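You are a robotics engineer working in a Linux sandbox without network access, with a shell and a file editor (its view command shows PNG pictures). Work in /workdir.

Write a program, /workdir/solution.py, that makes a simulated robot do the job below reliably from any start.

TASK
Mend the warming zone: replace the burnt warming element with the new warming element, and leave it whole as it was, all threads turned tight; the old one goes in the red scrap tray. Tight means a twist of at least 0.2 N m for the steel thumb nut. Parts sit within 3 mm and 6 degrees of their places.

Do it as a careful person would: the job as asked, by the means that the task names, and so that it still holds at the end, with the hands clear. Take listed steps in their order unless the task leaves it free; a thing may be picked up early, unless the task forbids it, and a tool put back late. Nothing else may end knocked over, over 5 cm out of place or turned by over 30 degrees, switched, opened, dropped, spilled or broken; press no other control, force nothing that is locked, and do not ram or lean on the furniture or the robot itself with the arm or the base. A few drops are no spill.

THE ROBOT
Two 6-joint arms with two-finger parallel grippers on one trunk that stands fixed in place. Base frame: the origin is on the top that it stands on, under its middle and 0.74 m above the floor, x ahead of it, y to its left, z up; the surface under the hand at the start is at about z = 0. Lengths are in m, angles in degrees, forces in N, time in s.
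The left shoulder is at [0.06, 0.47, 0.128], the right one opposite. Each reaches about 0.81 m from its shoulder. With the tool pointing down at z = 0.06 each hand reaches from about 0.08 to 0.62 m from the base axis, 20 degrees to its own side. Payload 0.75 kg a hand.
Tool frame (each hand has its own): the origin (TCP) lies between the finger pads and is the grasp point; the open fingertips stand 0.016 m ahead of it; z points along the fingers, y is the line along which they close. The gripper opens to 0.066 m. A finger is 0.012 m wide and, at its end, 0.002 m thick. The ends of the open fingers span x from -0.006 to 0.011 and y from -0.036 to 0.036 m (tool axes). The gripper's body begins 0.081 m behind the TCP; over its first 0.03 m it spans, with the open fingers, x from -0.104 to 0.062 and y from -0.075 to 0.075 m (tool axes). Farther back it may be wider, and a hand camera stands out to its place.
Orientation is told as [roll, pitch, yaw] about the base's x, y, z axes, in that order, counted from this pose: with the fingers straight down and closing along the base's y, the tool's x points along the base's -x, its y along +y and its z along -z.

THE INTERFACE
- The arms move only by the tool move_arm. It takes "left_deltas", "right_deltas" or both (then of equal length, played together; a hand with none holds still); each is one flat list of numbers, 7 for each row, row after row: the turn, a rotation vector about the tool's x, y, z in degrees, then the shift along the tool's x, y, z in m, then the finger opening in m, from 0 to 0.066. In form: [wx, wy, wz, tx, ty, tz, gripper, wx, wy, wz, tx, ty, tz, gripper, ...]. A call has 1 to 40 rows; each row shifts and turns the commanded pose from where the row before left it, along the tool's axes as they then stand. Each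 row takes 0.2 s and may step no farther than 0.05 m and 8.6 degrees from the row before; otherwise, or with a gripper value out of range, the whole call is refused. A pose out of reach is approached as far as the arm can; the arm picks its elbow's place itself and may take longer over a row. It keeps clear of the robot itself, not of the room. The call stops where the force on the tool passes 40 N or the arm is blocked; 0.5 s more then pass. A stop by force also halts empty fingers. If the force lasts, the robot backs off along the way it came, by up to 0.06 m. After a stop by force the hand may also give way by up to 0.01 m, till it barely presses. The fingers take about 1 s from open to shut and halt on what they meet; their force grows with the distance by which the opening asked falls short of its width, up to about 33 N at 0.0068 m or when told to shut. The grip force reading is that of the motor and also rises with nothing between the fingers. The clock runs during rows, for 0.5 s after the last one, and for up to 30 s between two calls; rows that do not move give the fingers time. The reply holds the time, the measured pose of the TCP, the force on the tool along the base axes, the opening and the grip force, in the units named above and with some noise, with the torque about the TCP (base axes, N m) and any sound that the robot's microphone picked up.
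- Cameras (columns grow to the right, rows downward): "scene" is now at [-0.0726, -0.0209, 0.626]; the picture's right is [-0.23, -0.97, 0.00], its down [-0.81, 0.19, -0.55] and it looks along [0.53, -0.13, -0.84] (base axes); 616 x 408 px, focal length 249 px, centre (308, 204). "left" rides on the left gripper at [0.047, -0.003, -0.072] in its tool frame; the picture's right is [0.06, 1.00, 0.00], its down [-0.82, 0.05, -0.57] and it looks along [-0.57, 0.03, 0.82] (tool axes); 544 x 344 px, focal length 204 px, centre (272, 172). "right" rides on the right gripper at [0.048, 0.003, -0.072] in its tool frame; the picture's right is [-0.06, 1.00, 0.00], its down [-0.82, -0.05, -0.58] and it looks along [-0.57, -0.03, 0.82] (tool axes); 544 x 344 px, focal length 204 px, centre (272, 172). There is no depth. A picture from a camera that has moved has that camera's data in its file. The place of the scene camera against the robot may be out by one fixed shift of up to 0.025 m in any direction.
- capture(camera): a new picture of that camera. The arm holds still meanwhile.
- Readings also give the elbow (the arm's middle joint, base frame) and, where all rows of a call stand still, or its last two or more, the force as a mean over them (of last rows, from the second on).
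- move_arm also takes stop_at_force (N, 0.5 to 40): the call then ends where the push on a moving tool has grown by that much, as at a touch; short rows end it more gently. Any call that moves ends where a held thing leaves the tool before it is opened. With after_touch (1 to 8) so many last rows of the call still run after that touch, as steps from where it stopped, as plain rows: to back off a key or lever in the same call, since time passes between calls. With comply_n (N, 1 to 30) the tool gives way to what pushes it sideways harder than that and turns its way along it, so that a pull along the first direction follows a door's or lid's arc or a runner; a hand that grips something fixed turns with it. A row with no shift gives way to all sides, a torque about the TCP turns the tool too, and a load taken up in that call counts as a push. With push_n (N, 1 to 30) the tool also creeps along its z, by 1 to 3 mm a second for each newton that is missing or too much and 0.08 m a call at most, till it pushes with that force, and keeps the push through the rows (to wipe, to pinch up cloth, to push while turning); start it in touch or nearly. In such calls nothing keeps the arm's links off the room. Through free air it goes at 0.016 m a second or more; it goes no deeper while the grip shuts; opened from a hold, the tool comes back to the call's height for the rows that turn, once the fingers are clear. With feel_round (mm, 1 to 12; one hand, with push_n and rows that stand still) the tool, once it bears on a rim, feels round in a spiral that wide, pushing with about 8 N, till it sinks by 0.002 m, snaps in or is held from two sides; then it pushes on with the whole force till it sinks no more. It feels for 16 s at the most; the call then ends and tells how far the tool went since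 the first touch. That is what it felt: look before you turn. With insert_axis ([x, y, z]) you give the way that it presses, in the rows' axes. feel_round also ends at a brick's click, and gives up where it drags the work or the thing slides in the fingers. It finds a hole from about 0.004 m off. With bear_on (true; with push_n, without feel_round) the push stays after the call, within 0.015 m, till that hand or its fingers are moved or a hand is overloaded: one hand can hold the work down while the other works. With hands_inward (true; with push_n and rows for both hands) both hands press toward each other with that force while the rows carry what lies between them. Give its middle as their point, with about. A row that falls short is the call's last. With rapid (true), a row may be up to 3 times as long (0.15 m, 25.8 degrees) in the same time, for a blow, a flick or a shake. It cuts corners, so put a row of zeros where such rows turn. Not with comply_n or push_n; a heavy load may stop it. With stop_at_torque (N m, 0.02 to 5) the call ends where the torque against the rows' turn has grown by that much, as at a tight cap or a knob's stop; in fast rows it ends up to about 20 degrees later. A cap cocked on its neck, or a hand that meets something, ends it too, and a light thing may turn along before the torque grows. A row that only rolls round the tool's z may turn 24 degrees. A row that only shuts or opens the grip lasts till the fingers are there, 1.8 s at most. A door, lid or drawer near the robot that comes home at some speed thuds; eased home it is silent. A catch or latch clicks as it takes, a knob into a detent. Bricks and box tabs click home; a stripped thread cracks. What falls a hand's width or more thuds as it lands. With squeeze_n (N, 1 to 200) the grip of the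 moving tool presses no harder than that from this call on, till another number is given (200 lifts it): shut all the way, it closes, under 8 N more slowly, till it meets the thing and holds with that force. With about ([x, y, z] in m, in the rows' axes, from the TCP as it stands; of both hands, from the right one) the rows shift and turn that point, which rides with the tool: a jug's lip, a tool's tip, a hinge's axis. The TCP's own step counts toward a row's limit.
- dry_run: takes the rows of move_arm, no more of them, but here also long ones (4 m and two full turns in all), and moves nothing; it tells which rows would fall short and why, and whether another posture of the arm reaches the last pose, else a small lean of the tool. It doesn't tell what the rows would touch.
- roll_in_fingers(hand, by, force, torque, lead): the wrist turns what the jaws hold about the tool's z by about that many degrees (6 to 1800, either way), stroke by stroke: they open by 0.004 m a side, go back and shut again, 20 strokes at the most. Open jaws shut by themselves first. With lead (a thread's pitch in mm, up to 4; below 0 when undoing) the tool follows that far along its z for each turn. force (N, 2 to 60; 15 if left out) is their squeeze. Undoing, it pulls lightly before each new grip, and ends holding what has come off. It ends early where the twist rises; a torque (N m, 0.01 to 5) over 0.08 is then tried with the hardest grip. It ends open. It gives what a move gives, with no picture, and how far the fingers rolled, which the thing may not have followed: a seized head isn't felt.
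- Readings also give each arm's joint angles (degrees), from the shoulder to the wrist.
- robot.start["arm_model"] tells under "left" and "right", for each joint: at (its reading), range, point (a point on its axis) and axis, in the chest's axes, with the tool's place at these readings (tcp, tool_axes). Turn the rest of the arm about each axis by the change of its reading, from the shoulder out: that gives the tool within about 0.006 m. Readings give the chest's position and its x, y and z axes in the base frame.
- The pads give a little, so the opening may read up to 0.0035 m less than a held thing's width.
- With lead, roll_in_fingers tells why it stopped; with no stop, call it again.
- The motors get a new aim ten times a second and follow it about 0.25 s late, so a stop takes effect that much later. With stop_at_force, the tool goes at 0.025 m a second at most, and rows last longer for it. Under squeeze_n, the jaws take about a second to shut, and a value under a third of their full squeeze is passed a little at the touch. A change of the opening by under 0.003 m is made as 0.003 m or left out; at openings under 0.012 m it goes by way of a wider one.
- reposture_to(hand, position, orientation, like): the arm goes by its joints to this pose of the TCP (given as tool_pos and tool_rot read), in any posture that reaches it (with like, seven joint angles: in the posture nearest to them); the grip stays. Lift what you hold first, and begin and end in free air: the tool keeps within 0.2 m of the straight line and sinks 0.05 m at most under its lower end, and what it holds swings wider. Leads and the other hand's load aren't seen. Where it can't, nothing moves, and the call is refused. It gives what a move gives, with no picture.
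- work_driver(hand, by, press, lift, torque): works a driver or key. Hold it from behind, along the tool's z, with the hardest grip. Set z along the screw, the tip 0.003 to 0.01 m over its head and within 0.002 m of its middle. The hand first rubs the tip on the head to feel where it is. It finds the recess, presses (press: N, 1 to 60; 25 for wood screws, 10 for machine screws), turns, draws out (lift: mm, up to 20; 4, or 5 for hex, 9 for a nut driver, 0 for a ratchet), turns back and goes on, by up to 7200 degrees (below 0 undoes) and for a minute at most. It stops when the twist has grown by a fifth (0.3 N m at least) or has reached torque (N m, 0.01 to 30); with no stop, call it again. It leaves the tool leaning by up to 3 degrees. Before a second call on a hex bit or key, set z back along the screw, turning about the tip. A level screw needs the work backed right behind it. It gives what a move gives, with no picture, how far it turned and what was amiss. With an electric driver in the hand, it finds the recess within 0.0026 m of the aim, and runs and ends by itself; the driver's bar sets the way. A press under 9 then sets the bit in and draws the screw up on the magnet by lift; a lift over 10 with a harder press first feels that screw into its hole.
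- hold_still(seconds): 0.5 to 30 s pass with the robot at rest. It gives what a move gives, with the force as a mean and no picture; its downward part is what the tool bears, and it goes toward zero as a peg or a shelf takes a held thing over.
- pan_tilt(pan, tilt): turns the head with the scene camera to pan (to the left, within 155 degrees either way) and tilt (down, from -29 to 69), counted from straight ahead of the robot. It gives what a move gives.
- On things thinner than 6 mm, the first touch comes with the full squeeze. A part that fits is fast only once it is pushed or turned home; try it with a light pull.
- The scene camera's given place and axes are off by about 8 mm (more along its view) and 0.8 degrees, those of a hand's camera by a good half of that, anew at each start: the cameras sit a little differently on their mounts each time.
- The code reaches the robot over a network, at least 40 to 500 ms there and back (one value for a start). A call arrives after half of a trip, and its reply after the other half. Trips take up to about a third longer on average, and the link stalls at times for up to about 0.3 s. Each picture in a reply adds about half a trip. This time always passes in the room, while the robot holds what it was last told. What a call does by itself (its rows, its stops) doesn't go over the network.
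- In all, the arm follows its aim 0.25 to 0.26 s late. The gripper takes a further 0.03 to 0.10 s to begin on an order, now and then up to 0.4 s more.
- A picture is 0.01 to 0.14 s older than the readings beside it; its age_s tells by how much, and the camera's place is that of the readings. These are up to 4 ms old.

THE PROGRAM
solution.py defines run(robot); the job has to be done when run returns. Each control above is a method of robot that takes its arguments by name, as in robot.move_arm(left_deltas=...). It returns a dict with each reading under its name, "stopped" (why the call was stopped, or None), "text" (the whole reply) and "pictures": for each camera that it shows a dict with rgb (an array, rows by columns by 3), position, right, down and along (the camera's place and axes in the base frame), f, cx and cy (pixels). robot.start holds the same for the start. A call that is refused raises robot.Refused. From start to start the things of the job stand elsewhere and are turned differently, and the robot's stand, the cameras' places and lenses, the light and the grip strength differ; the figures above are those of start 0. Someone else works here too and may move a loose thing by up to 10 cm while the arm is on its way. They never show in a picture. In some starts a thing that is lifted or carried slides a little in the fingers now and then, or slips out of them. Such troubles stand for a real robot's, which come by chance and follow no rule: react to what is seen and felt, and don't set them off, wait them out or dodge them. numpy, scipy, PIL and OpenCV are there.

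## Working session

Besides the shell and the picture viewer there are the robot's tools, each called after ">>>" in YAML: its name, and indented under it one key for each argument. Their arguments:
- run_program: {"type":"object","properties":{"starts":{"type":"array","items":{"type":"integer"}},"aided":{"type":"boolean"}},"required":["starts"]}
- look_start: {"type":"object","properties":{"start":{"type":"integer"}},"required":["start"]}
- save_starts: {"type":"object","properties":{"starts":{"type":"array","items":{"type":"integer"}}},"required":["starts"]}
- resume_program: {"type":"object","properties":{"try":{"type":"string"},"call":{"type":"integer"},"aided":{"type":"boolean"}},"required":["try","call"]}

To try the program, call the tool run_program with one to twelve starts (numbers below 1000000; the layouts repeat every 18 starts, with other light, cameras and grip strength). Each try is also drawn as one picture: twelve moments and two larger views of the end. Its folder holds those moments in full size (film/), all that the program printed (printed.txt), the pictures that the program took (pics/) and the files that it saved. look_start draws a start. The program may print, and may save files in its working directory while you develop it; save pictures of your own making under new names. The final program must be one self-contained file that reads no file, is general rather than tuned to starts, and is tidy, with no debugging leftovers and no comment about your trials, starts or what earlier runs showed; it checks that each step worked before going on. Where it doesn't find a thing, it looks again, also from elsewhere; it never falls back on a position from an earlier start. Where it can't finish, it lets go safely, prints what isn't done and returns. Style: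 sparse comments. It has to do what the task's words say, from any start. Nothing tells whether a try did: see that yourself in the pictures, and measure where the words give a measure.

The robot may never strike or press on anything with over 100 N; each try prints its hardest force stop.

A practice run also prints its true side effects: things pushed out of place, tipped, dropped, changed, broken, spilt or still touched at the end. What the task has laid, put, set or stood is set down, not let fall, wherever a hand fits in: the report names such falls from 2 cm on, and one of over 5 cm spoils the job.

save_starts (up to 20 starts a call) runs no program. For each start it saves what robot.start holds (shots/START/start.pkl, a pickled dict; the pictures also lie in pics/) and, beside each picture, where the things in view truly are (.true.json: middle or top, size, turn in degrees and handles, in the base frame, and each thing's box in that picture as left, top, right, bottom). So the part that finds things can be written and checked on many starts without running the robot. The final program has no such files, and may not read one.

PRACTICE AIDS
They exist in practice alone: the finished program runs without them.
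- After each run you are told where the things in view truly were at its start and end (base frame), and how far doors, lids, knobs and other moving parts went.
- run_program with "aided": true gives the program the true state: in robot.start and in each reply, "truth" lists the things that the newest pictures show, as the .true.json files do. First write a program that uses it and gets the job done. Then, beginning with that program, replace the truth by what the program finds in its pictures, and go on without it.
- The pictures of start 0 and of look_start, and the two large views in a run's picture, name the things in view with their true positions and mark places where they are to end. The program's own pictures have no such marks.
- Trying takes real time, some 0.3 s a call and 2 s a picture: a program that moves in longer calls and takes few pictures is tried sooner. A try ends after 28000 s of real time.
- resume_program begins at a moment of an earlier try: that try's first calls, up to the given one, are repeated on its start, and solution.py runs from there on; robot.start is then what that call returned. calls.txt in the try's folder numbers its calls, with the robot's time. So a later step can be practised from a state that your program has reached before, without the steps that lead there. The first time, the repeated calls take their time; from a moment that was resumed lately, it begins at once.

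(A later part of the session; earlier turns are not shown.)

View /tmp/a.png

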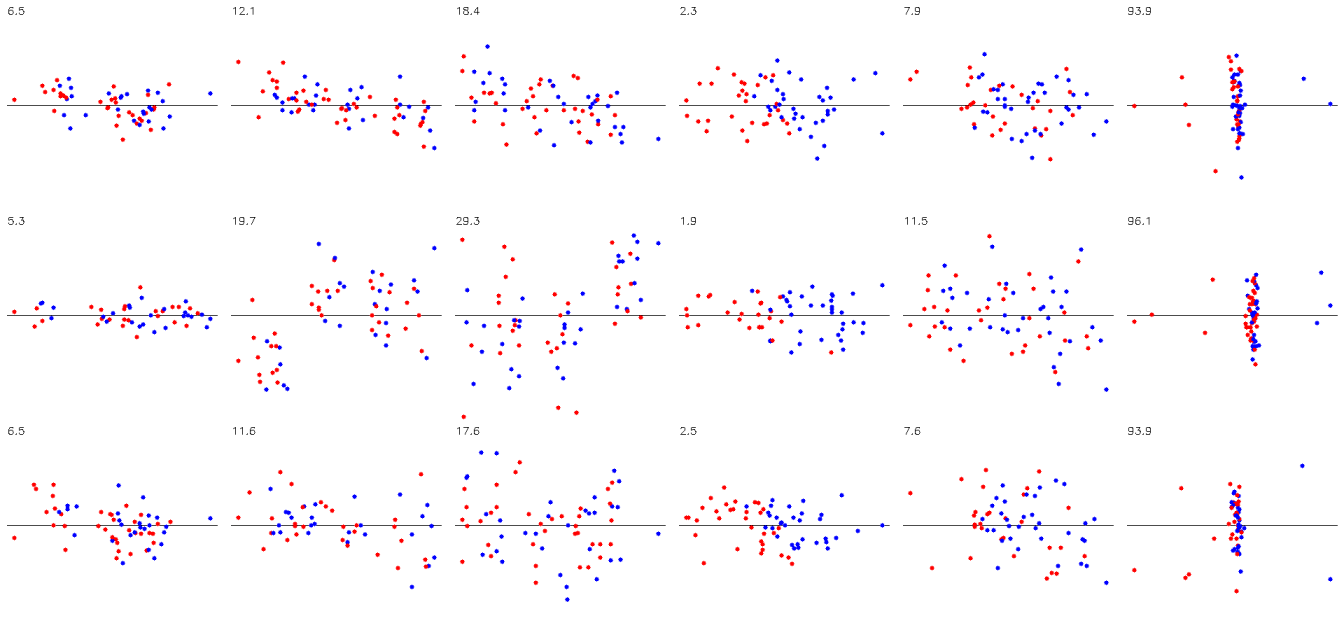

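```bash
cd /workdir && ls -R src dev && cat src/10_geom.py src/20_parts.py
```

```text
dev:
base0.py
cal.py
calfinger.py
exp1.py
logger.py
mont.py
replay.py
steps.py
util.py
zoom.py

src:
10_geom.py
20_parts.py
30_vision.py
40_arm.py
"""Replace the burnt element of the warming zone with the new one."""
import cv2
import numpy as np
from scipy.ndimage import gaussian_filter1d
from scipy.spatial.transform import Rotation

MM = 1e-3
UP = np.array([0.0, 0.0, 1.0])
DOWNWARD = np.diag([-1.0, 1.0, -1.0])


# ---------------------------------------------------------------- geometry

def frame(p=(0, 0, 0), R=None):
    T = np.eye(4)
    T[:3, 3] = p
    if R is not None:
        T[:3, :3] = R
    return T


def euler(roll=0.0, pitch=0.0, yaw=0.0):
    return Rotation.from_euler("xyz", [roll, pitch, yaw], degrees=True).as_matrix()


def at(x=0.0, y=0.0, z=0.0, roll=0.0, pitch=0.0, yaw=0.0):
    """A pose from millimetres and degrees."""
    return frame(np.array([x, y, z]) * MM, euler(roll, pitch, yaw))


def inv(T):
    return frame(-T[:3, :3].T @ T[:3, 3], T[:3, :3].T)


def apply(T, points):
    return np.asarray(points) @ T[:3, :3].T + T[:3, 3]


def unit(v):
    return v / (np.linalg.norm(v, axis=-1, keepdims=True) + 1e-12)


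def wrap(angle, period=360.0):
    return (angle + period / 2) % period - period / 2


def yaw_of(T):
    return float(np.degrees(np.arctan2(T[1, 0], T[0, 0])))


def tilt_of(T):
    return float(np.degrees(np.arccos(np.clip(T[2, 2], -1, 1))))


def rotvec(R):
    return Rotation.from_matrix(R).as_rotvec()


def twist(v):
    """A pose from a shift and a rotation vector."""
    return frame(v[:3], Rotation.from_rotvec(v[3:]).as_matrix())


def untwist(T):
    return np.r_[T[:3, 3], rotvec(T[:3, :3])]


def raised(T, height):
    return frame(UP * height) @ T


class Box:
    def __init__(self, x, y, z, pose=None, n=8, edges="all"):
        span = np.array([x, y, z], float) * MM
        self.half = np.abs(span[:, 1] - span[:, 0]) / 2
        self.pose = (np.eye(4) if pose is None else pose) @ frame(span.mean(1))
        s = (np.arange(n) + 0.5) / n * 1.8 - 0.9
        points, tangents, faces = [], [], []
        for k in range(3):
            i, j = (k + 1) % 3, (k + 2) % 3
            for a in (-1, 1):
                for b in (-1, 1):
                    ni, nj = a * np.eye(3)[i], b * np.eye(3)[j]
                    level = (ni + nj)[2]
                    if edges == "none" or (edges == "top" and level <= 0) or (edges == "upper" and level < 0):
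                        continue
                    points += list((ni + nj + s[:, None] * np.eye(3)[k]) * self.half)
                    tangents += [np.eye(3)[k]] * n
                    faces += [[ni, nj]] * n
        self.points = np.reshape(points, (-1, 3))
        self.tangents = np.reshape(tangents, (-1, 3))
        self.faces = np.reshape(faces, (-1, 2, 3))

    def outline(self, eye):
        facing = np.einsum("nfk,nk->nf", self.faces, unit(eye - self.points))
        return self.points, self.tangents, facing.max(1) > 0.03

    def crossing(self, eye, rays):
        rays = np.where(np.abs(rays) < 1e-9, 1e-9, rays)
        half = self.half - 0.15 * MM
        a, b = (-half - eye) / rays, (half - eye) / rays
        return np.minimum(a, b).max(1), np.maximum(a, b).min(1)

    def hides(self, eye, points):
        near, far = self.crossing(eye, points - eye)
        return (near < far) & (near < 0.995) & (far > 0)


class Cylinder:
    def __init__(self, radius, z, pose=None, n=32, bore=0.0, edges="all", sides=4):
        self.radius, self.bore, self.half = radius * MM, bore * MM, (z[1] - z[0]) * MM / 2
        self.pose = (np.eye(4) if pose is None else pose) @ at(z=(z[0] + z[1]) / 2)
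        self.n, self.edges, self.sides = n, edges, sides

    def outline(self, eye):
        rings = {"all": (1, -1), "upper": (1,), "top": (1,), "sides": (), "none": ()}[self.edges]
        parts = [(np.zeros((0, 3)), np.zeros((0, 3)), np.zeros(0, bool))]
        for end in rings:
            for radius in (self.radius, self.bore)[:1 + (self.bore > 0)]:
                n = self.n if radius > self.radius / 2 else self.n // 2
                a = (np.arange(n) + 0.5) * 2 * np.pi / n
                out = np.c_[np.cos(a), np.sin(a), 0 * a]
                points = out * radius + UP * end * self.half
                seen = np.full(n, eye[2] * end > self.half)
                if radius == self.radius:
                    seen |= (out * (eye - points)).sum(1) > 0
                parts.append((points, np.cross(UP, out), seen))
        if self.edges in ("all", "upper", "sides"):
            off = np.hypot(eye[0], eye[1])
            s = ((np.arange(self.sides) + 0.5) / self.sides * 1.8 - 0.9) * self.half
            for side in (-1, 1):
                a = np.arctan2(eye[1], eye[0]) + side * np.arccos(min(1.0, self.radius / (off + 1e-9)))
                points = self.radius * np.array([np.cos(a), np.sin(a), 0]) + s[:, None] * UP
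                parts.append((points, np.tile(UP, (self.sides, 1)), np.full(self.sides, off > 1.3 * self.radius)))
        return [np.concatenate(column) for column in zip(*parts)]

    def hides(self, eye, points):
        rays = points - eye
        rays[np.abs(rays) < 1e-9] = 1e-9

        def through(radius):
            a, b = (rays[:, :2] ** 2).sum(1), rays[:, :2] @ eye[:2]
            root = np.sqrt(np.maximum(b * b - a * (eye[:2] @ eye[:2] - radius ** 2), 0))
            return (-b - root) / a, (-b + root) / a

        ends = (np.array([[-1], [1]]) * (self.half - 0.15 * MM) - eye[2]) / rays[:, 2]
        enter, leave = through(self.radius - 0.15 * MM)
        near = np.maximum(np.maximum(enter, ends.min(0)), 0)
        far = np.minimum(np.minimum(leave, ends.max(0)), 0.995)
        hit = near < far
        if self.bore:
            enter, leave = through(self.bore + 0.15 * MM)
            hit &= (near < enter) | (far > leave)
        return hit


def outline(solids, pose, eye):
    """Edge samples of a thing in its own frame: points, tangents, and which of them face the eye."""
    parts = []
    for solid in solids:
        points, tangents, seen = solid.outline(apply(inv(pose @ solid.pose), eye))
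        parts.append((apply(solid.pose, points), tangents @ solid.pose[:3, :3].T, seen))
    return [np.concatenate(column) for column in zip(*parts)]


def hidden(things, eye, points):
    mask = np.zeros(len(points), bool)
    for solids, pose in things:
        for solid in solids:
            back = inv(pose @ solid.pose)
            mask |= solid.hides(apply(back, eye), apply(back, points))
    return mask


# ---------------------------------------------------------------- shapes, in millimetres

STUD_Y = 95.0
PLATE = [Box((-92, 98), (-120, 120), (12, 14), n=45, edges="top")]
NUT = [Cylinder(12.5, (0, 15.2), bore=3.05)]
CLAMP = [Box((-11.8, 39.2), (-11, 11), (0, 9.9), n=10)]
ELEMENT = [Cylinder(65, (0, 20), n=90, bore=55.7, edges="none"),
           Cylinder(63.9, (20, 30), n=90, bore=55.7, edges="top"),
           Box((-80.4, -60), (-17.5, 17.5), (2, 15), edges="upper")]
LIMITER = [Box((-10.8, 10.8), (-18.8, 18.8), (0, 20)),
           Cylinder(2.2, (-147, -10.8), at(z=12.3, pitch=90), edges="sides", sides=20)]

FINGER_EDGES = [((6.8, -0.1, 16), (-2.8, -0.1, 16), (0, -1, 0), np.linspace(0.15, 0.85, 6)),
                ((-2.8, -0.1, 16), (-19.3, 4.5, -30), (0, -1, 0), np.linspace(0.05, 1, 20)),
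                ((6.8, 2.2, 16), (13.2, 15.5, -15), (1, 0, 0), np.linspace(0.05, 1, 20))]
FINGER_HULLS = [[(6.8, 0, 16), (-2.8, 0, 16), (6.8, 2.4, 16), (-26.5, 6.6, -50), (18.4, 26.2, -40), (23.5, 4.6, -30),
                 (-10, 40, -50)],
                [(23, 4.6, -30), (23, 60, -30), (26, 6, -45), (26, 60, -45), (-26.5, 6.6, -50), (-26.5, 60, -50)]]
```

```bash
cd /workdir && cat src/30_vision.py src/40_arm.py
```

```text
# ---------------------------------------------------------------- pictures

def sample(image, uv, how=cv2.INTER_LINEAR):
    uv = uv.astype(np.float32)
    return np.concatenate([cv2.remap(image, part[..., 0], part[..., 1], how, borderMode=cv2.BORDER_REPLICATE)
                           for part in np.array_split(uv, len(uv) // 20000 + 1)])


def warmth(rgb):
    return (rgb[..., 0] - rgb[..., 2]) / (rgb.sum(-1) + 10)


def strongest(steps, slope, weight):
    """Sub-pixel place and height of the best weighted peak in each row."""
    peaks = np.zeros_like(slope)
    middle = slope[:, 1:-1]
    peaks[:, 1:-1] = np.where((middle > slope[:, :-2]) & (middle >= slope[:, 2:]), middle, 0)
    peaks *= weight > 0
    i = np.clip((np.sqrt(np.maximum(peaks, 0)) * weight).argmax(1), 1, len(steps) - 2)
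    k = np.arange(len(slope))
    a, b, c = slope[k, i - 1], slope[k, i], slope[k, i + 1]
    return steps[i] + np.clip(0.25 * (a - c) / (a - 2 * b + c - 1e-9), -0.5, 0.5), peaks[k, i]


class View:
    """A picture and the believed pose of its camera."""

    def __init__(self, picture):
        self.rgb = np.asarray(picture["rgb"], np.float32)
        self.smooth = cv2.GaussianBlur(self.rgb, (0, 0), 0.6)
        self.f = picture["f"]
        self.centre = np.array([picture["cx"], picture["cy"]]) - 0.5
        axes = np.array([picture["right"], picture["down"], picture["along"]]).T
        self.pose = frame(picture["position"], Rotation.from_matrix(axes).as_matrix())
        self.blocked = np.zeros(self.rgb.shape[:2], bool)

    @property
    def eye(self):
        return self.pose[:3, 3]

    def pixels(self, local):
        return local[..., :2] / np.maximum(local[..., 2:], 1e-3) * self.f + self.centre

    def project(self, points):
        return self.pixels(apply(inv(self.pose), points))

    def ground(self, uv, height):
        rays = np.concatenate([(uv - self.centre) / self.f, np.ones_like(uv[..., :1])], -1) @ self.pose[:3, :3].T
        return self.eye + rays * (height - self.eye[2]) / np.minimum(rays[..., 2:], -1e-3)

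    def shows(self, uv, margin=3):
        h, w = self.blocked.shape
        inside = (uv[..., 0] > margin) & (uv[..., 0] < w - 1 - margin)
        inside &= (uv[..., 1] > margin) & (uv[..., 1] < h - 1 - margin)
        index = np.where(inside[..., None], uv, 0).round().astype(int)
        return inside & ~self.blocked[index[..., 1], index[..., 0]]

    def normals(self, points, tangents, outward=None):
        uv = self.project(points)
        normals = unit(self.project(points + tangents * 1e-4) - uv)[..., ::-1] * [1, -1]
        if outward is not None:
            normals *= np.sign(((self.project(points + outward * MM) - uv) * normals).sum(-1, keepdims=True))
        return uv, normals

    def profiles(self, uv, normals, reach):
        steps = np.arange(-reach - 3, reach + 3.01, 0.5)
        across = uv[:, None] + normals[:, None] * steps[:, None]
        along = (normals[:, ::-1] * [1, -1])[:, None]
        return steps, sum(sample(self.smooth, across + k * along, cv2.INTER_CUBIC) for k in (-1, 0, 1)) / 3

    def edges(self, uv, normals, reach, kind="any"):
        """Offset and strength of the picture's edge near each sample, along its normal."""
        if not len(uv):
            return np.zeros(0), np.zeros(0)
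        steps, colour = self.profiles(uv, normals, reach)
        slope = gaussian_filter1d(colour, 1.0, axis=1, order=1) * 2
        weight = np.exp(-2.0 * (steps / reach) ** 2) * (np.abs(steps) <= reach) * np.ones((len(uv), 1))
        inner, outer = np.roll(colour, 5, 1), np.roll(colour, -5, 1)
        if kind == "plate":
            weight *= (warmth(outer) - warmth(inner) > 0.06) & (warmth(inner) < 0.6 * warmth(outer))
        elif kind == "finger":
            weight *= (inner.max(2) < 85) & (slope.sum(2) > 0)
        return strongest(steps, np.linalg.norm(slope, axis=2), weight)

    def jacobian(self, pose, points, normals):
        """Pixels along the normals for a small twist of a thing in its own frame."""
        to_camera = inv(self.pose) @ pose
        local = apply(to_camera, points)
        pull = np.c_[normals, -(normals * local[:, :2]).sum(1) / local[:, 2]] * self.f / local[:, 2:]
        pull = pull @ to_camera[:3, :3]
        return np.c_[pull, np.cross(points, pull)]


def spread(shift, turn):
    """Covariance of a twist from deviations in millimetres and degrees."""
    return np.diag(np.r_[np.ones(3) * shift * MM, np.radians(np.ones(3) * turn)] ** 2)


def adjoint(T):
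    R, p = T[:3, :3], T[:3, 3]
    return np.block([[R, np.cross(p, R.T).T], [np.zeros((3, 3)), R]])


def robust_step(J, offsets, trust, prior, drift, scale):
    step = np.zeros(6)
    for widen in (3, 2, 1.4, 1, 1, 1):
        weight = trust / (1 + ((J @ step - offsets) / (scale * widen)) ** 2) ** 2 / max(scale, 0.7) ** 2
        information = J.T @ (J * weight[:, None])
        step = np.linalg.solve(information + prior, J.T @ (weight * offsets) - prior @ drift)
    return step, information


class Fit:
    """A shape laid on the edges of a picture, starting from a guess with the given covariance."""

    def __init__(self, view, solids, guess, covariance, others=(), reaches=(5, 3, 2, 2), start=None, plate=False):
        prior = np.linalg.inv(covariance)
        self.pose = guess if start is None else start
        for reach in reaches:
            points, tangents, seen = outline(solids, self.pose, view.eye)
            outward = np.zeros_like(points)
            if plate:
                outward[:len(solids[0].faces)] = solids[0].faces.sum(1) * [1, 1, 0]
            world = apply(self.pose, points)
            seen &= view.shows(view.project(world))
            seen[seen] = ~hidden([(solids, self.pose), *others], view.eye, world[seen])
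            R = self.pose[:3, :3]
            rim = outward.any(1)
            rows = []
            for kind, chosen in (("plate", seen & rim), ("any", seen & ~rim & (reach <= 6 or not plate))):
                uv, normals = view.normals(world[chosen], tangents[chosen] @ R.T,
                                           outward[chosen] @ R.T if kind == "plate" else None)
                rows.append((view.jacobian(self.pose, points[chosen], normals), *view.edges(uv, normals, reach, kind)))
            J, offsets, strength = (np.concatenate(column) for column in zip(*rows))
            trust = np.clip((strength - 2) / 6, 0, 1)
            step, self.information = robust_step(J, offsets, trust, prior, untwist(inv(guess) @ self.pose), reach / 3)
            self.pose = self.pose @ twist(step)
        agreement = trust * np.exp(-((J @ step - offsets) / 0.9) ** 2)
        self.seen = len(offsets)
        self.support = agreement.sum()
        self.share = self.support / max(self.seen, 1)


def finger_edges(width):
    points, tangents, outward = [], [], []
    for mirror in ([1, 1, 1], [1, -1, 1]):
        for a, b, out, steps in FINGER_EDGES:
            a, b = ((np.array(end) * MM + [0, width / 2, 0]) * mirror for end in (a, b))
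            points += list(a + (b - a) * steps[:, None])
            tangents += [unit(b - a)] * len(steps)
            outward += [np.multiply(out, mirror)] * len(steps)
    return np.array(points), np.array(tangents), np.array(outward, float)


def finger_mask(view, mount, width):
    mask = np.zeros(view.blocked.shape, np.uint8)
    for mirror in ([1, 1, 1], [1, -1, 1]):
        for hull in FINGER_HULLS:
            uv = view.pixels(apply(inv(mount), (np.array(hull) * MM + [0, width / 2, 0]) * mirror))
            cv2.fillConvexPoly(mask, cv2.convexHull(uv.round().astype(np.int32)), 1)
    return cv2.dilate(mask, np.ones((7, 7), np.uint8)) > 0


def find_mount(view, nominal, width):
    """The camera's pose on the hand, from the fingers' outline, and the share of the outline that agrees."""
    points, tangents, outward = finger_edges(width)
    view.pose = nominal
    normals = view.normals(points, tangents, outward)[1]
    across, along = np.arange(-12, 12.1), np.arange(-20, 20.1, 2)
    shifts = np.stack(np.meshgrid(across, across, along), -1).reshape(-1, 3) * MM
    uv = view.pixels(apply(inv(nominal), points) - shifts[:, None])
    light = np.log(cv2.GaussianBlur(view.rgb.max(2), (0, 0), 1.5) + 10)
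    contrast = np.clip(sample(light, uv + 2 * normals) - sample(light, uv - 2 * normals), -0.6, 0.6)
    view.pose = nominal @ frame(shifts[(contrast @ np.exp(points[:, 2] / 0.015)).argmax()])
    A = adjoint(nominal)
    prior = np.linalg.inv(A @ spread(8, 0.6) @ A.T)
    for reach in (10, 6, 4, 3, 2, 2):
        uv, normals = view.normals(points, tangents, outward)
        offsets, strength = view.edges(uv, normals, reach, "finger")
        trust = np.clip((strength - 4) / 8, 0, 1) * view.shows(uv)
        J = view.jacobian(np.eye(4), points, normals)
        step, _ = robust_step(J, offsets, trust, prior, untwist(nominal @ inv(view.pose)), reach / 3)
        view.pose = inv(twist(step)) @ view.pose
    return view.pose, (trust * (np.abs(J @ step - offsets) < 0.5)).sum() / view.shows(uv).sum()


# ---------------------------------------------------------------- arms

class Trouble(Exception):
    """A step didn't work."""


def hand(position, yaw, lean=None):
    """The hand pointing down, its camera looking along yaw, and then leaned by a rotation vector."""
    R = euler(yaw=yaw) @ DOWNWARD
    return frame(position, R if lean is None else Rotation.from_rotvec(lean).as_matrix() @ R)


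def heading(T):
    return yaw_of(T @ frame(R=DOWNWARD))


def gap(a, b):
    """Shift and turn from pose b to pose a, in the base axes."""
    return np.r_[a[:3, 3] - b[:3, 3], rotvec(a[:3, :3] @ b[:3, :3].T)]


def nudged(T, change):
    return frame(T[:3, 3] + change[:3], Rotation.from_rotvec(change[3:]).as_matrix() @ T[:3, :3])


class Chain:
    JOINTS = [0, 1, 3, 4, 5, 6]

    def __init__(self, model, chest):
        self.zero = np.radians(model["at"])[self.JOINTS]
        self.limits = np.radians(model["range"])[self.JOINTS]
        self.points = apply(chest, model["point"])[self.JOINTS]
        self.axes = unit(np.array(model["axis"])[self.JOINTS] @ chest[:3, :3].T)
        self.tool = chest @ frame(model["tcp"], Rotation.from_matrix(np.transpose(model["tool_axes"])).as_matrix())

    def forward(self, q):
        turns = Rotation.from_rotvec(self.axes * (q - self.zero)[:, None]).as_matrix()
        T, axes, points = np.eye(4), [], []
        for R, axis, point in zip(turns, self.axes, self.points):
            axes.append(T[:3, :3] @ axis)
            points.append(apply(T, point))
            T = T @ frame(point - R @ point, R)
        T = T @ self.tool
        return T, np.c_[np.cross(axes, T[:3, 3] - points), axes].T

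    def solve(self, T, q):
        """Joint angles for a pose, found from q; None where it is out of reach."""
        for _ in range(40):
            here, J = self.forward(q)
            error = gap(T, here)
            if np.abs(error).max() < 2e-5:
                return q
            step = J.T @ np.linalg.solve(J @ J.T + 1e-6 * np.eye(6), error)
            q = q + step / max(1.0, np.abs(step).max() / 0.35)
        return None

    def posture(self, T):
        """Joint angles for a pose with the wrist roll inside its range; None where there are none."""
        q = self.zero.copy()
        bearing = [np.arctan2(*(p[:3, 3] - self.points[0])[1::-1]) for p in (T, self.tool)]
        q[0] += wrap(bearing[0] - bearing[1], 2 * np.pi) * self.axes[0, 2]
        q[5] += np.radians(wrap(heading(T) - heading(self.forward(q)[0]))) * np.sign(self.axes[5, 2])
        q = self.solve(T, q)
        if q is None:
            return None
        q[5] = wrap(q[5], 2 * np.pi)
        return q

    def room(self, q):
        """Degrees left to the nearest joint limit."""
        return -1.0 if q is None else np.degrees(min((q - self.limits[:, 0]).min(), (self.limits[:, 1] - q).min()))


class Drift:
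    """Gaussian-process model of how far the hand truly is from its reading."""

    FIXED = np.r_[np.radians([0.5, 0.7, 0.7, 1, 1, 1]), 0.015, 0.015, 0.004, np.radians([2.5, 2.5, 2.5, 1.2]),
                  [0.001] * 3, np.radians([0.3] * 3)]

    def __init__(self):
        self.seen = []

    def basis(self, T, J):
        swing = np.r_[np.cross(UP, T[:3, 3] - [0.3, 0, 0]), UP]
        return np.c_[J, np.eye(6), swing, np.kron(np.eye(2), T[:3, :3])] * self.FIXED

    @staticmethod
    def kernel(a, b):
        (qa, Ja, Ba, na), (qb, Jb, Bb, nb) = ([np.array(c) for c in zip(*side)] for side in (a, b))
        apart = np.degrees(np.linalg.norm(qa[:, None, :5] - qb[None, :, :5], axis=2))
        local = 0.2 ** 2 * np.exp(-0.5 * (apart / 35) ** 2)
        local += 0.07 ** 2 * np.exp(-apart / 15 - np.abs(na[:, None] - nb) / 4)
        K = np.einsum("aik,bjk,ab->aibj", Ja, Jb, local * np.radians(1) ** 2) + np.einsum("aik,bjk->aibj", Ba, Bb)
        return K.reshape(6 * len(a), 6 * len(b))

    def add(self, q, T, J, error, noise):
        count = self.seen[-1][0][3] + 1 if self.seen else 0
        self.seen = self.seen[-39:] + [((q, J, self.basis(T, J), count), error, noise + spread(0.2, 0.05))]
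        places = [s[0] for s in self.seen]
        K = self.kernel(places, places)
        for i, s in enumerate(self.seen):
            K[6 * i:6 * i + 6, 6 * i:6 * i + 6] += s[2]
        self.inverse = np.linalg.inv(K)
        self.weights = self.inverse @ np.concatenate([s[1] for s in self.seen])

    def predict(self, q, T, J):
        here = [(q, J, self.basis(T, J), self.seen[-1][0][3] + 0.5 if self.seen else 0)]
        own = self.kernel(here, here)
        if not self.seen:
            return np.zeros(6), own
        K = self.kernel(here, [s[0] for s in self.seen])
        return K @ self.weights, own - K @ self.inverse @ K.T


class Arm:
    """One arm, moved by true poses: makes up for the joints' friction and for the readings' error."""

    LEAD = np.radians([[-0.10, -1.48, -0.42, -0.20, -0.38, -0.30], [0.14, 0.72, 0.52, 0.20, 0.15, 0.30]])
    STIFFNESS = np.array([40.0, 62.0, 62.0, 30.0, 30.0, 10.0])
    OPEN = 0.066

    def __init__(self, robot, side):
        self.robot, self.side = robot, side
        start = robot.start
        self.chain = Chain(start["arm_model"][side], frame(start["chest position"], np.transpose(start["chest axes"])))
        self.drift = Drift()
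        self.lead = self.LEAD.copy()
        self.take(start)
        self.command, self.grip = self.reading, self.OPEN
        self.mount = inv(self.reading) @ View(start["pictures"][side]).pose

    def take(self, reply):
        def value(name):
            return np.array(reply[f"{self.side}_{name}"], float)

        self.reading = frame(value("tool_pos"), euler(*value("tool_rot")) @ DOWNWARD)
        self.q = np.radians(value("joint angles"))[Chain.JOINTS]
        exact = self.chain.solve(self.reading, self.q)
        if exact is not None and np.abs(exact - self.q).max() < 0.02:
            self.q = exact
        self.width, self.force, self.moment = float(value("gripper_width")), value("force"), value("moment")
        self.stopped, self.text = reply["stopped"], reply["text"]

    def error(self, q):
        return self.drift.predict(q, *self.chain.forward(q))

    @property
    def pose(self):
        return nudged(self.reading, self.error(self.q)[0])

    def room(self, T):
        q = self.chain.posture(T)
        return -1.0 if q is None else self.chain.room(self.chain.solve(nudged(T, -self.error(q)[0]), q))

    def plan(self, goals, speed, spin):
        """Joint angles, row by row, along straight lines through the goals."""
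        q, here, path = self.q, self.reading, []
        for goal in goals:
            end = self.chain.posture(goal)
            if end is not None:
                goal = nudged(goal, -self.error(end)[0])
                end = self.chain.solve(goal, end)
            if self.chain.room(end) < 1:
                raise Trouble(f"the {self.side} hand can't reach {np.round(goal[:3, 3], 3)}")
            upright = np.sign(self.chain.axes[[0, 5], 2])
            about = np.degrees((end - q)[[0, 5]] @ upright)
            turn = about + wrap(heading(goal) - heading(here) - about)
            rest = gap(goal @ at(yaw=turn), here)
            n = int(np.ceil(max(np.linalg.norm(rest[:3]) / (0.2 * speed),
                                (abs(turn) + np.degrees(np.linalg.norm(rest[3:]))) / (0.2 * spin), 1)))
            for k in np.arange(1, n + 1) / n:
                q = self.chain.solve(nudged(here, k * rest) @ at(yaw=-k * turn), q)
                if self.chain.room(q) < 0:
                    raise Trouble(f"the {self.side} hand has no way to {np.round(goal[:3, 3], 3)}")
                path.append(q)
            here = goal
        return path

    def send(self, commands, grip=None, **options):
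        """Play commanded poses; False where the call was stopped."""
        self.grip = self.grip if grip is None else float(grip)
        rows, last = [], self.command
        for T in commands:
            change = gap(T, last)
            local = untwist(inv(last) @ T)
            most = 23.9 if np.abs(local[:5]).max() < 1e-9 else 8.5
            n = int(np.ceil(max(np.linalg.norm(change[:3]) / 0.049, np.degrees(np.linalg.norm(change[3:])) / most, 1)))
            for _ in range(n):
                following = nudged(last, change / n)
                step = untwist(inv(last) @ following)
                rows.append(np.round(np.r_[np.degrees(step[3:]), step[:3], self.grip], 7))
                last = following
        for i in range(0, len(rows), 40):
            deltas = np.ravel(rows[i:i + 40]).tolist()
            self.take(self.robot.move_arm(**{f"{self.side}_deltas": deltas}, **options))
            if self.stopped:
                self.command = self.reading
                return False
        self.command = last
        return True

    def move(self, *goals, speed=0.15, spin=35.0, grip=None, push=None, wait=1, **options):
        """Go through true poses; push is a force, in the base axes, that the arm is to add at the end."""
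        path = self.plan(goals, speed, spin)
        aim = self.chain.solve(self.command, self.q)
        offset = np.clip(0 * self.q if aim is None else aim - self.q, *self.lead)
        mark, way, commands = self.q, np.zeros(6, int), []
        for q in path:
            moved = np.abs(q - mark) > np.radians(0.04)
            way = np.where(moved, np.sign(q - mark), way).astype(int)
            mark = np.where(moved, q, mark)
            offset = np.where(way == 0, offset, np.where(way > 0, self.lead[1], self.lead[0]))
            commands.append(self.chain.forward(q + offset)[0])
        if push is not None:
            give = self.chain.forward(path[-1])[1][:3].T @ push / self.STIFFNESS
            n = int(np.ceil(np.linalg.norm(push) / 1.5))
            commands += [self.chain.forward(path[-1] + offset + give * k / n)[0] for k in range(1, n + 1)]
        return self.send(commands + commands[-1:] * wait, grip, **options)

    def settle(self, goal, tolerance=0.7, tries=4, **options):
        """Move to a true pose in free air and correct until it is there; returns the millimetres left."""
        for _ in range(tries):
            before, target = self.q, self.plan([goal], 1.0, 200.0)[-1]
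            if not self.move(goal, **options):
                raise Trouble(f"the {self.side} hand met something on its way")
            if np.abs(target - before).max() < 0.2:
                for j in np.flatnonzero(np.abs(target - before) > np.radians(0.04)):
                    self.lead[int(target[j] > before[j]), j] += 0.4 * np.clip(target[j] - self.q[j], -0.01, 0.01)
                self.lead = np.clip(self.lead, self.LEAD - 0.015, self.LEAD + 0.015)
            miss = gap(goal, self.pose)
            left = np.linalg.norm(miss * [1, 1, 0.6, 0.06, 0.06, 0.06]) / MM
            if left < tolerance:
                break
        return left

    def jaws(self, opening, wait=2, **options):
        self.send([self.command] * (1 + wait), opening, **options)

    def picture(self):
        view = View(self.robot.capture(camera=self.side)["pictures"][self.side])
        view.pose = self.pose @ self.mount
        view.blocked = finger_mask(view, self.mount, self.width)
        return view

    def calibrate(self, picture):
        mount, share = find_mount(View(picture), inv(self.reading) @ View(picture).pose, self.width)
        self.mount = mount
        return share

    def locate(self, view, solids, place, others=()):
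        """Correct the view, and what is known of the arm, by the board at its place."""
        error, covariance = self.error(self.q)
        believed = nudged(self.reading, error)
        A = adjoint(inv(place) @ frame(believed[:3, 3]))
        rough = np.sqrt(np.trace(covariance[:3, :3])) > 4 * MM
        fit = Fit(view, solids, place, A @ (covariance + spread(1, 0.4)) @ A.T, others, plate=True,
                  reaches=(40, 25, 12, 6, 3, 2, 2) if rough else (12, 6, 3, 2, 2))
        if fit.share > 0.35 and fit.support > 30:
            view.pose = place @ inv(fit.pose) @ view.pose
            noise = np.linalg.inv(A.T @ fit.information @ A + np.linalg.inv(spread(30, 10)))
            self.drift.add(self.q, *self.chain.forward(self.q), gap(view.pose @ inv(self.mount), self.reading), noise)
        return fit
```

```bash
cd /workdir && cat dev/logger.py dev/exp1.py dev/util.py dev/replay.py dev/cal.py dev/mont.py dev/zoom.py; cat /tmp/main.py
```

```text
import pickle as _pk, cv2 as _cv
class Logged:
    def __init__(s,robot):
        s._r=robot;s.start=robot.start;s.Refused=robot.Refused;s.log=[('start',{},s._pack(robot.start))];s.n=0
    def _pack(s,r):
        r=dict(r);r['pictures']={k:{**v,'rgb':_cv.imencode('.png',v['rgb'])[1]} for k,v in r.get('pictures',{}).items()};return r
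    def note(s,tag,data): s.log.append(('note',tag,data))
    def __getattr__(s,name):
        f=getattr(s._r,name)
        def g(**kw):
            s.n+=1
            r=f(**kw);s.log.append((name,kw,{**s._pack(r),'call':s.n}));return r
        return g
    def save(s): _pk.dump(s.log,open('log.pkl','wb'))
def run(robot):
    r=Logged(robot)
    try: main(r)
    finally: r.save()
np.set_printoptions(suppress=True,precision=2,linewidth=200)
def fm(e): return np.r_[e[:3]*1e3,np.degrees(e[3:])].round(2)
def truth(robot,name,near=None):
    for e in robot.log[::-1]:
        if e[0] in('capture','start') and e[2].get('truth'):
            c=[t for t in e[2]['truth'] if name in t['name'] and 'centre' in t]
            if c: return min(c,key=lambda t:0 if near is None else np.linalg.norm(np.array(t['centre'])-near))
def st(a,tag=''): print(tag,a.side,'p',a.pose[:3,3]*1e3,'yaw %.1f'%heading(a.pose),'cmd-read',fm(gap(a.command,a.reading)),'F',a.force,'M',a.moment,'w',a.width,a.stopped or '',[l for l in a.text.split('\n') if not l.startswith(('left_','right_','chest','head','t:')) and 'joints allow' not in l and 'stopped' not in l])
def setup(robot,B=None):
    global L,R,BB
    L,R=Arm(robot,'left'),Arm(robot,'right')
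    for a in (L,R): print('cal',a.calibrate(robot.start['pictures'][a.side]),a.mount[:3,3]*1e3)
    BB=B
    return L,R
def look(a,extra=()):
    v=a.picture();b=a.pose;f=a.locate(v,PLATE,BB,[(ELEMENT,BB@at(z=14))]+[(NUT,BB@at(y=s*95,z=54)) for s in (1,-1)]+list(extra))
    print('  look %.2f %d'%(f.share,f.seen),'innov',fm(gap(v.pose@inv(a.mount),b)),'left',fm(gap(v.pose@inv(a.mount),a.pose)));return v
import pickle, cv2, numpy as np
def load(run):
    log=pickle.load(open(f'/workdir/runs/{run}/log.pkl','rb'))
    for e in log:
        if e[0]!='note':
            for v in e[2]['pictures'].values(): v['rgb']=cv2.imdecode(v['rgb'],1)
    return log
def pics(log):
    out=[];last=log[0][2]
    for e in log:
        if e[0]=='note': continue
        if 'left_tool_pos' in e[2]: last=e[2]
        if e[0]=='capture':
            for k,v in e[2]['pictures'].items(): out.append((k,v,{**last,**e[2]}))
    return out
import sys,glob; sys.path.insert(0,'/workdir/dev')
for f in sorted(glob.glob('/workdir/src/[1-4]*.py')): exec(compile(open(f).read(),f,'exec'))
from util import *
np.set_printoptions(suppress=True,precision=2,linewidth=200)
class Fake: pass
def fm(e): return np.r_[e[:3]*1e3,np.degrees(e[3:])].round(2)
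import sys,json,glob; sys.path.insert(0,'/workdir/dev')
exec(open('/workdir/src/10_geom.py').read())
from util import *
from PIL import Image,ImageDraw
from scipy.optimize import least_squares
np.set_printoptions(suppress=True,precision=2,linewidth=200)
class V:
    def __init__(s,pic,name=''):
        s.name=name;s.rgb=pic['rgb'];s.f=pic['f'];s.c=np.array([pic['cx'],pic['cy']])-.5
        R=Rotation.from_matrix(np.array([pic['right'],pic['down'],pic['along']]).T).as_matrix()
        s.T0=frame(pic['position'],R);s.T=s.T0.copy();s.img=cv2.GaussianBlur(s.rgb.astype('f4'),(0,0),0.6)
    def proj(s,P,T=None):
        Q=apply(inv(s.T if T is None else T),P);return Q[:,:2]/np.maximum(Q[:,2:],1e-3)*s.f+s.c
    def prof(s,uv,nrm,r):
        t=np.arange(-r-2,r+2.01,.5);tg=nrm[:,::-1]*[1,-1];o=0
        for k in (-1,0,1):
            g=(uv[:,None]+nrm[:,None]*t[None,:,None]+k*tg[:,None]).astype('f4')
            o=o+cv2.remap(s.img,g[...,0],g[...,1],cv2.INTER_CUBIC,borderMode=cv2.BORDER_REPLICATE)/3
        return t,o
def vfile(f):
    j=json.load(open(f+'.json'));j['rgb']=np.array(Image.open(f+'.png').convert('RGB'));return V(j,f[-24:])
def normals(v,P,T):
    uv=v.proj(P);d=unit(v.proj(P+T*1e-4)-uv);return uv,d[:,::-1]*[1,-1]
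def inside(v,uv,m=3):
    h,w=v.rgb.shape[:2];return (uv[:,0]>m)&(uv[:,0]<w-1-m)&(uv[:,1]>m)&(uv[:,1]<h-1-m)
def peak(t,g,w):
    pk=np.zeros_like(g);pk[:,1:-1]=np.where((g[:,1:-1]>g[:,:-2])&(g[:,1:-1]>=g[:,2:]),g[:,1:-1],0)
    i=np.clip((pk*w).argmax(1),1,len(t)-2);k=np.arange(len(g));a,b,c=g[k,i-1],g[k,i],g[k,i+1]
    return t[i]+np.clip(.25*(a-c)/(a-2*b+c-1e-9),-.5,.5),(pk*(w>0.01))[k,i]
def match(v,P,T,r,out=None):
    uv,n=normals(v,P,T)
    if out is not None: n=n*np.sign(((v.proj(P+out*1e-3)-uv)*n).sum(1))[:,None]
    t,o=v.prof(uv,n,r)
    g=np.linalg.norm(gaussian_filter1d(o,1.,axis=1,order=1),axis=2)*2
    w=np.exp(-.5*(t/(r*.6))**2)*(abs(t)<=r)+0*g
    if out is not None:
        ch=(o[...,0]-o[...,2])/(o.sum(2)+10);lum=o.mean(2)
        a,b=np.roll(ch,5,1),np.roll(ch,-5,1)
        w=w*((b-a>.07)&(a<.08)&(np.roll(lum,6,1)>60))
    d,s=peak(t,g,w)
    return uv+n*d[:,None],n,s
def draw(v,things,sc=2,crop=None,extra=None,hide=True):
    im=Image.fromarray(v.rgb).point(lambda x:255*(x/255)**0.75).resize((v.rgb.shape[1]*sc,v.rgb.shape[0]*sc),Image.BICUBIC);d=ImageDraw.Draw(im);eye=v.T[:3,3]
    cols=[(0,255,0),(255,0,255),(0,255,255),(255,255,0),(255,0,0),(80,80,255)]
    for k,(sol,pose) in enumerate(things):
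        P,T,ok=outline(sol,pose,eye);P=apply(pose,P)
        if hide: ok&=~hidden(things,eye,P)
        for x,y in (v.proj(P[ok])+.5)*sc: d.rectangle([x-1,y-1,x,y],fill=cols[k%6])
    if crop: im=im.crop([c*sc for c in crop])
    ImageDraw.Draw(im).text((2,2),v.name,fill=(255,255,0))
    return im
def grid(ims,cols,out='/tmp/a.png'):
    w=max(i.width for i in ims);h=max(i.height for i in ims);W=Image.new('RGB',(w*cols,h*((len(ims)+cols-1)//cols)))
    for j,i in enumerate(ims): W.paste(i,(w*(j%cols),h*(j//cols)))
    W.save(out)
def platefit(v,B,x=(-93,93),y=118,rs=(30,15,8,4,3)):
    pl=[Box(x,(-y,y),(12,14),n=40,edges='top')]
    P,T,ok=outline(pl,B,v.T[:3,3]);out=pl[0].faces.sum(1)*[1,1,0];P=apply(B,P);T=T@B[:3,:3].T;out=out@B[:3,:3].T
    for r in rs:
        m=inside(v,v.proj(P));q,n,s=match(v,P[m],T[m],r,out[m]);k=s>3;T0=v.T.copy()
        def res(a): return np.r_[((v.proj(P[m][k],T0@twist(a))-q[k])*n[k]).sum(1),untwist(inv(v.T0)@T0@twist(a))/np.repeat([.02,.1],3)]
        o=least_squares(res,np.zeros(6),loss='cauchy',f_scale=r/8,x_scale=1e-3);v.T=T0@twist(o.x)
    return k.sum(),np.median(abs(o.fun))
def finger_mask(v,X,w):
    m=np.zeros(v.rgb.shape[:2],np.uint8)
    for s in (1,-1):
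        for hull in ([(7.3,0,16),(-2.3,0,16),(7.3,2.4,16),(-26,6.6,-50),(18.9,26.2,-40),(24,4.6,-30),(-10,40,-50)],[(24,4.6,-30),(24,60,-30),(27,6,-45),(27,60,-45),(-26,6.6,-50),(-26,60,-50)]):
            uv=v.proj((np.array(hull)+[0,w/2,0])*[1,s,1]*MM,X);cv2.fillConvexPoly(m,cv2.convexHull(uv.round().astype(np.int32)),1)
    return cv2.dilate(m,np.ones((9,9),np.uint8))>0
def free(v,uv):
    ok=inside(v,uv);i=np.where(ok[:,None],uv,0).round().astype(int);return ok&~v.mask[i[:,1],i[:,0]]
def bundle(views,build,p0,fixed=(),rs=(5,3,2,2),sig=3.,smin=4,verbose=True):
    """build(p,view)->list of (solids,pose); first thing is the plate"""
    from scipy.sparse import lil_matrix
    p=dict(p0);keys=[k for k in p if k not in fixed]
    def pts(p,v,eye):
        th=build(p,v);o=[outline(s,T,eye) for s,T in th]
        return th,np.concatenate([apply(t[1],a[0]) for t,a in zip(th,o)]),np.concatenate([a[1]@t[1][:3,:3].T for t,a in zip(th,o)]),np.concatenate([a[2] for a in o])
    for r in rs:
        n=len(keys);H=np.zeros((n+6*len(views),)*2);rows=[]
        for vi,v in enumerate(views):
            eye=v.T[:3,3];th,P,T,ok=pts(p,v,eye);ok&=~hidden(th,eye,P)&free(v,v.proj(P))&(apply(inv(v.T),P)[:,2]>.02)
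            q,nr,s=match(v,P[ok],T[ok],r);k=np.flatnonzero(ok)[s>smin];q,nr=q[s>smin],nr[s>smin]
            e0=((v.proj(P[k])-q)*nr).sum(1);J=np.zeros((len(k),n+6*len(views)))
            for i,key in enumerate(keys): J[:,i]=(((v.proj(pts({**p,key:p[key]+.01},v,eye)[1][k])-q)*nr).sum(1)-e0)/.01
            for i in range(6): J[:,n+6*vi+i]=(((v.proj(P[k],v.T@twist(np.eye(6)[i]*1e-5))-q)*nr).sum(1)-e0)/.01
            rows.append((J,e0))
        J=np.vstack([a for a,b in rows]);e=np.concatenate([b for a,b in rows]);x=np.zeros(J.shape[1])
        pr=np.r_[np.full(n,1/sig**2),np.concatenate([np.full(6,getattr(v,'stiff',1/100)) for v in views])]*.3**2;off=np.r_[[p[k]-p0[k] for k in keys],np.zeros(6*len(views))]
        for it in range(12):
            w=1/(1+((e+J@x)/(r/6))**2);H=J.T@(J*w[:,None])+np.diag(pr);x=-np.linalg.solve(H,J.T@(w*e)+pr*off)
        for i,k in enumerate(keys): p[k]+=x[i]
        for vi,v in enumerate(views): v.T=v.T@twist(x[n+6*vi:n+6*vi+6]*MM)
        if verbose: print(r,len(e),np.median(abs(e+J@x)).round(3))
    sd=np.sqrt(np.diag(np.linalg.inv(H)))*.3
    print(', '.join(f'{k}={p[k]:.2f}'+(f'(±{sd[i]:.1f})' if sd[i]>.15 else '') for i,k in enumerate(keys)))
    return p
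import sys
from PIL import Image, ImageDraw
# mont.py out cols scale files...
out,cols,sc=sys.argv[1],int(sys.argv[2]),float(sys.argv[3]);fs=sys.argv[4:]
ims=[Image.open(f).convert('RGB') for f in fs]
w=int(max(i.width for i in ims)*sc);h=int(max(i.height for i in ims)*sc)
W=Image.new('RGB',(w*cols,h*((len(ims)+cols-1)//cols)))
for j,(i,f) in enumerate(zip(ims,fs)):
    i=i.resize((int(i.width*sc),int(i.height*sc)),Image.LANCZOS);ImageDraw.Draw(i).text((3,3),f[-28:],fill=(255,255,0))
    W.paste(i,(w*(j%cols),h*(j//cols)))
W.save(out)
import sys
from PIL import Image, ImageDraw
# zoom.py out scale cols file:x0,y0,x1,y1 ...
out,sc,cols=sys.argv[1],int(sys.argv[2]),int(sys.argv[3]);ims=[]
for a in sys.argv[4:]:
    f,b=a.split(':');b=[int(v) for v in b.split(',')]
    i=Image.open(f).convert('RGB').crop(b);i=i.point(lambda v:255*(v/255)**0.7);i=i.resize((i.width*sc,i.height*sc),Image.BICUBIC);d=ImageDraw.Draw(i)
    st=20 if sc<5 else 10
    for x in range((b[0]//st+1)*st,b[2],st):
        d.text(((x-b[0])*sc-8,0),str(x),fill=(255,255,0))
        for y in range((b[1]//st+1)*st,b[3],st): d.ellipse([(x-b[0])*sc-1,(y-b[1])*sc-1,(x-b[0])*sc+1,(y-b[1])*sc+1],fill=(0,255,0))
    for y in range((b[1]//st+1)*st,b[3],st): d.text((0,(y-b[1])*sc-5),str(y),fill=(255,255,0))
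    ims.append(i)
w=max(i.width for i in ims);h=max(i.height for i in ims)
W=Image.new('RGB',(w*cols,h*((len(ims)+cols-1)//cols)))
for j,i in enumerate(ims): W.paste(i,(w*(j%cols),h*(j//cols)))
W.save(out)
def main(robot):
    L,R=setup(robot)
    rng=np.random.default_rng(0)
    R.move(hand([0.25,-0.35,0.24],30))
    for a,c,yaw in ((L,[.30,.10,.14],-60),(R,[.33,-.03,.14],60)):
        c=np.array(c)
        a.move(hand(c,yaw),wait=2)
        for k in range(6):
            a.send([a.command]);robot.note('hold',(a.side,a.q.copy(),a.chain.solve(a.command,a.q)))
        for k in range(70):
            g=nudged(hand(c,yaw),np.r_[rng.normal(size=3)*(.006 if k%4==0 else .0015),rng.normal(size=3)*.008])
            if k%10==0: c=c+rng.normal(size=3)*[.02,.02,0];g=hand(c,yaw+rng.normal()*40)
            b=a.q.copy();t=a.plan([g],1,200)[-1]
            a.move(g,wait=2);q1=a.q.copy();qc=a.chain.solve(a.command,a.q)
            if k%2: a.send([a.command])
            else: a.send([a.chain.forward(t+a.lead.mean(0))[0]])
            robot.note('step',(a.side,b,t,qc,q1,a.q.copy(),k%2))
        a.move(hand([0.25,0.35*np.sign(-yaw),0.24],yaw/2))
```

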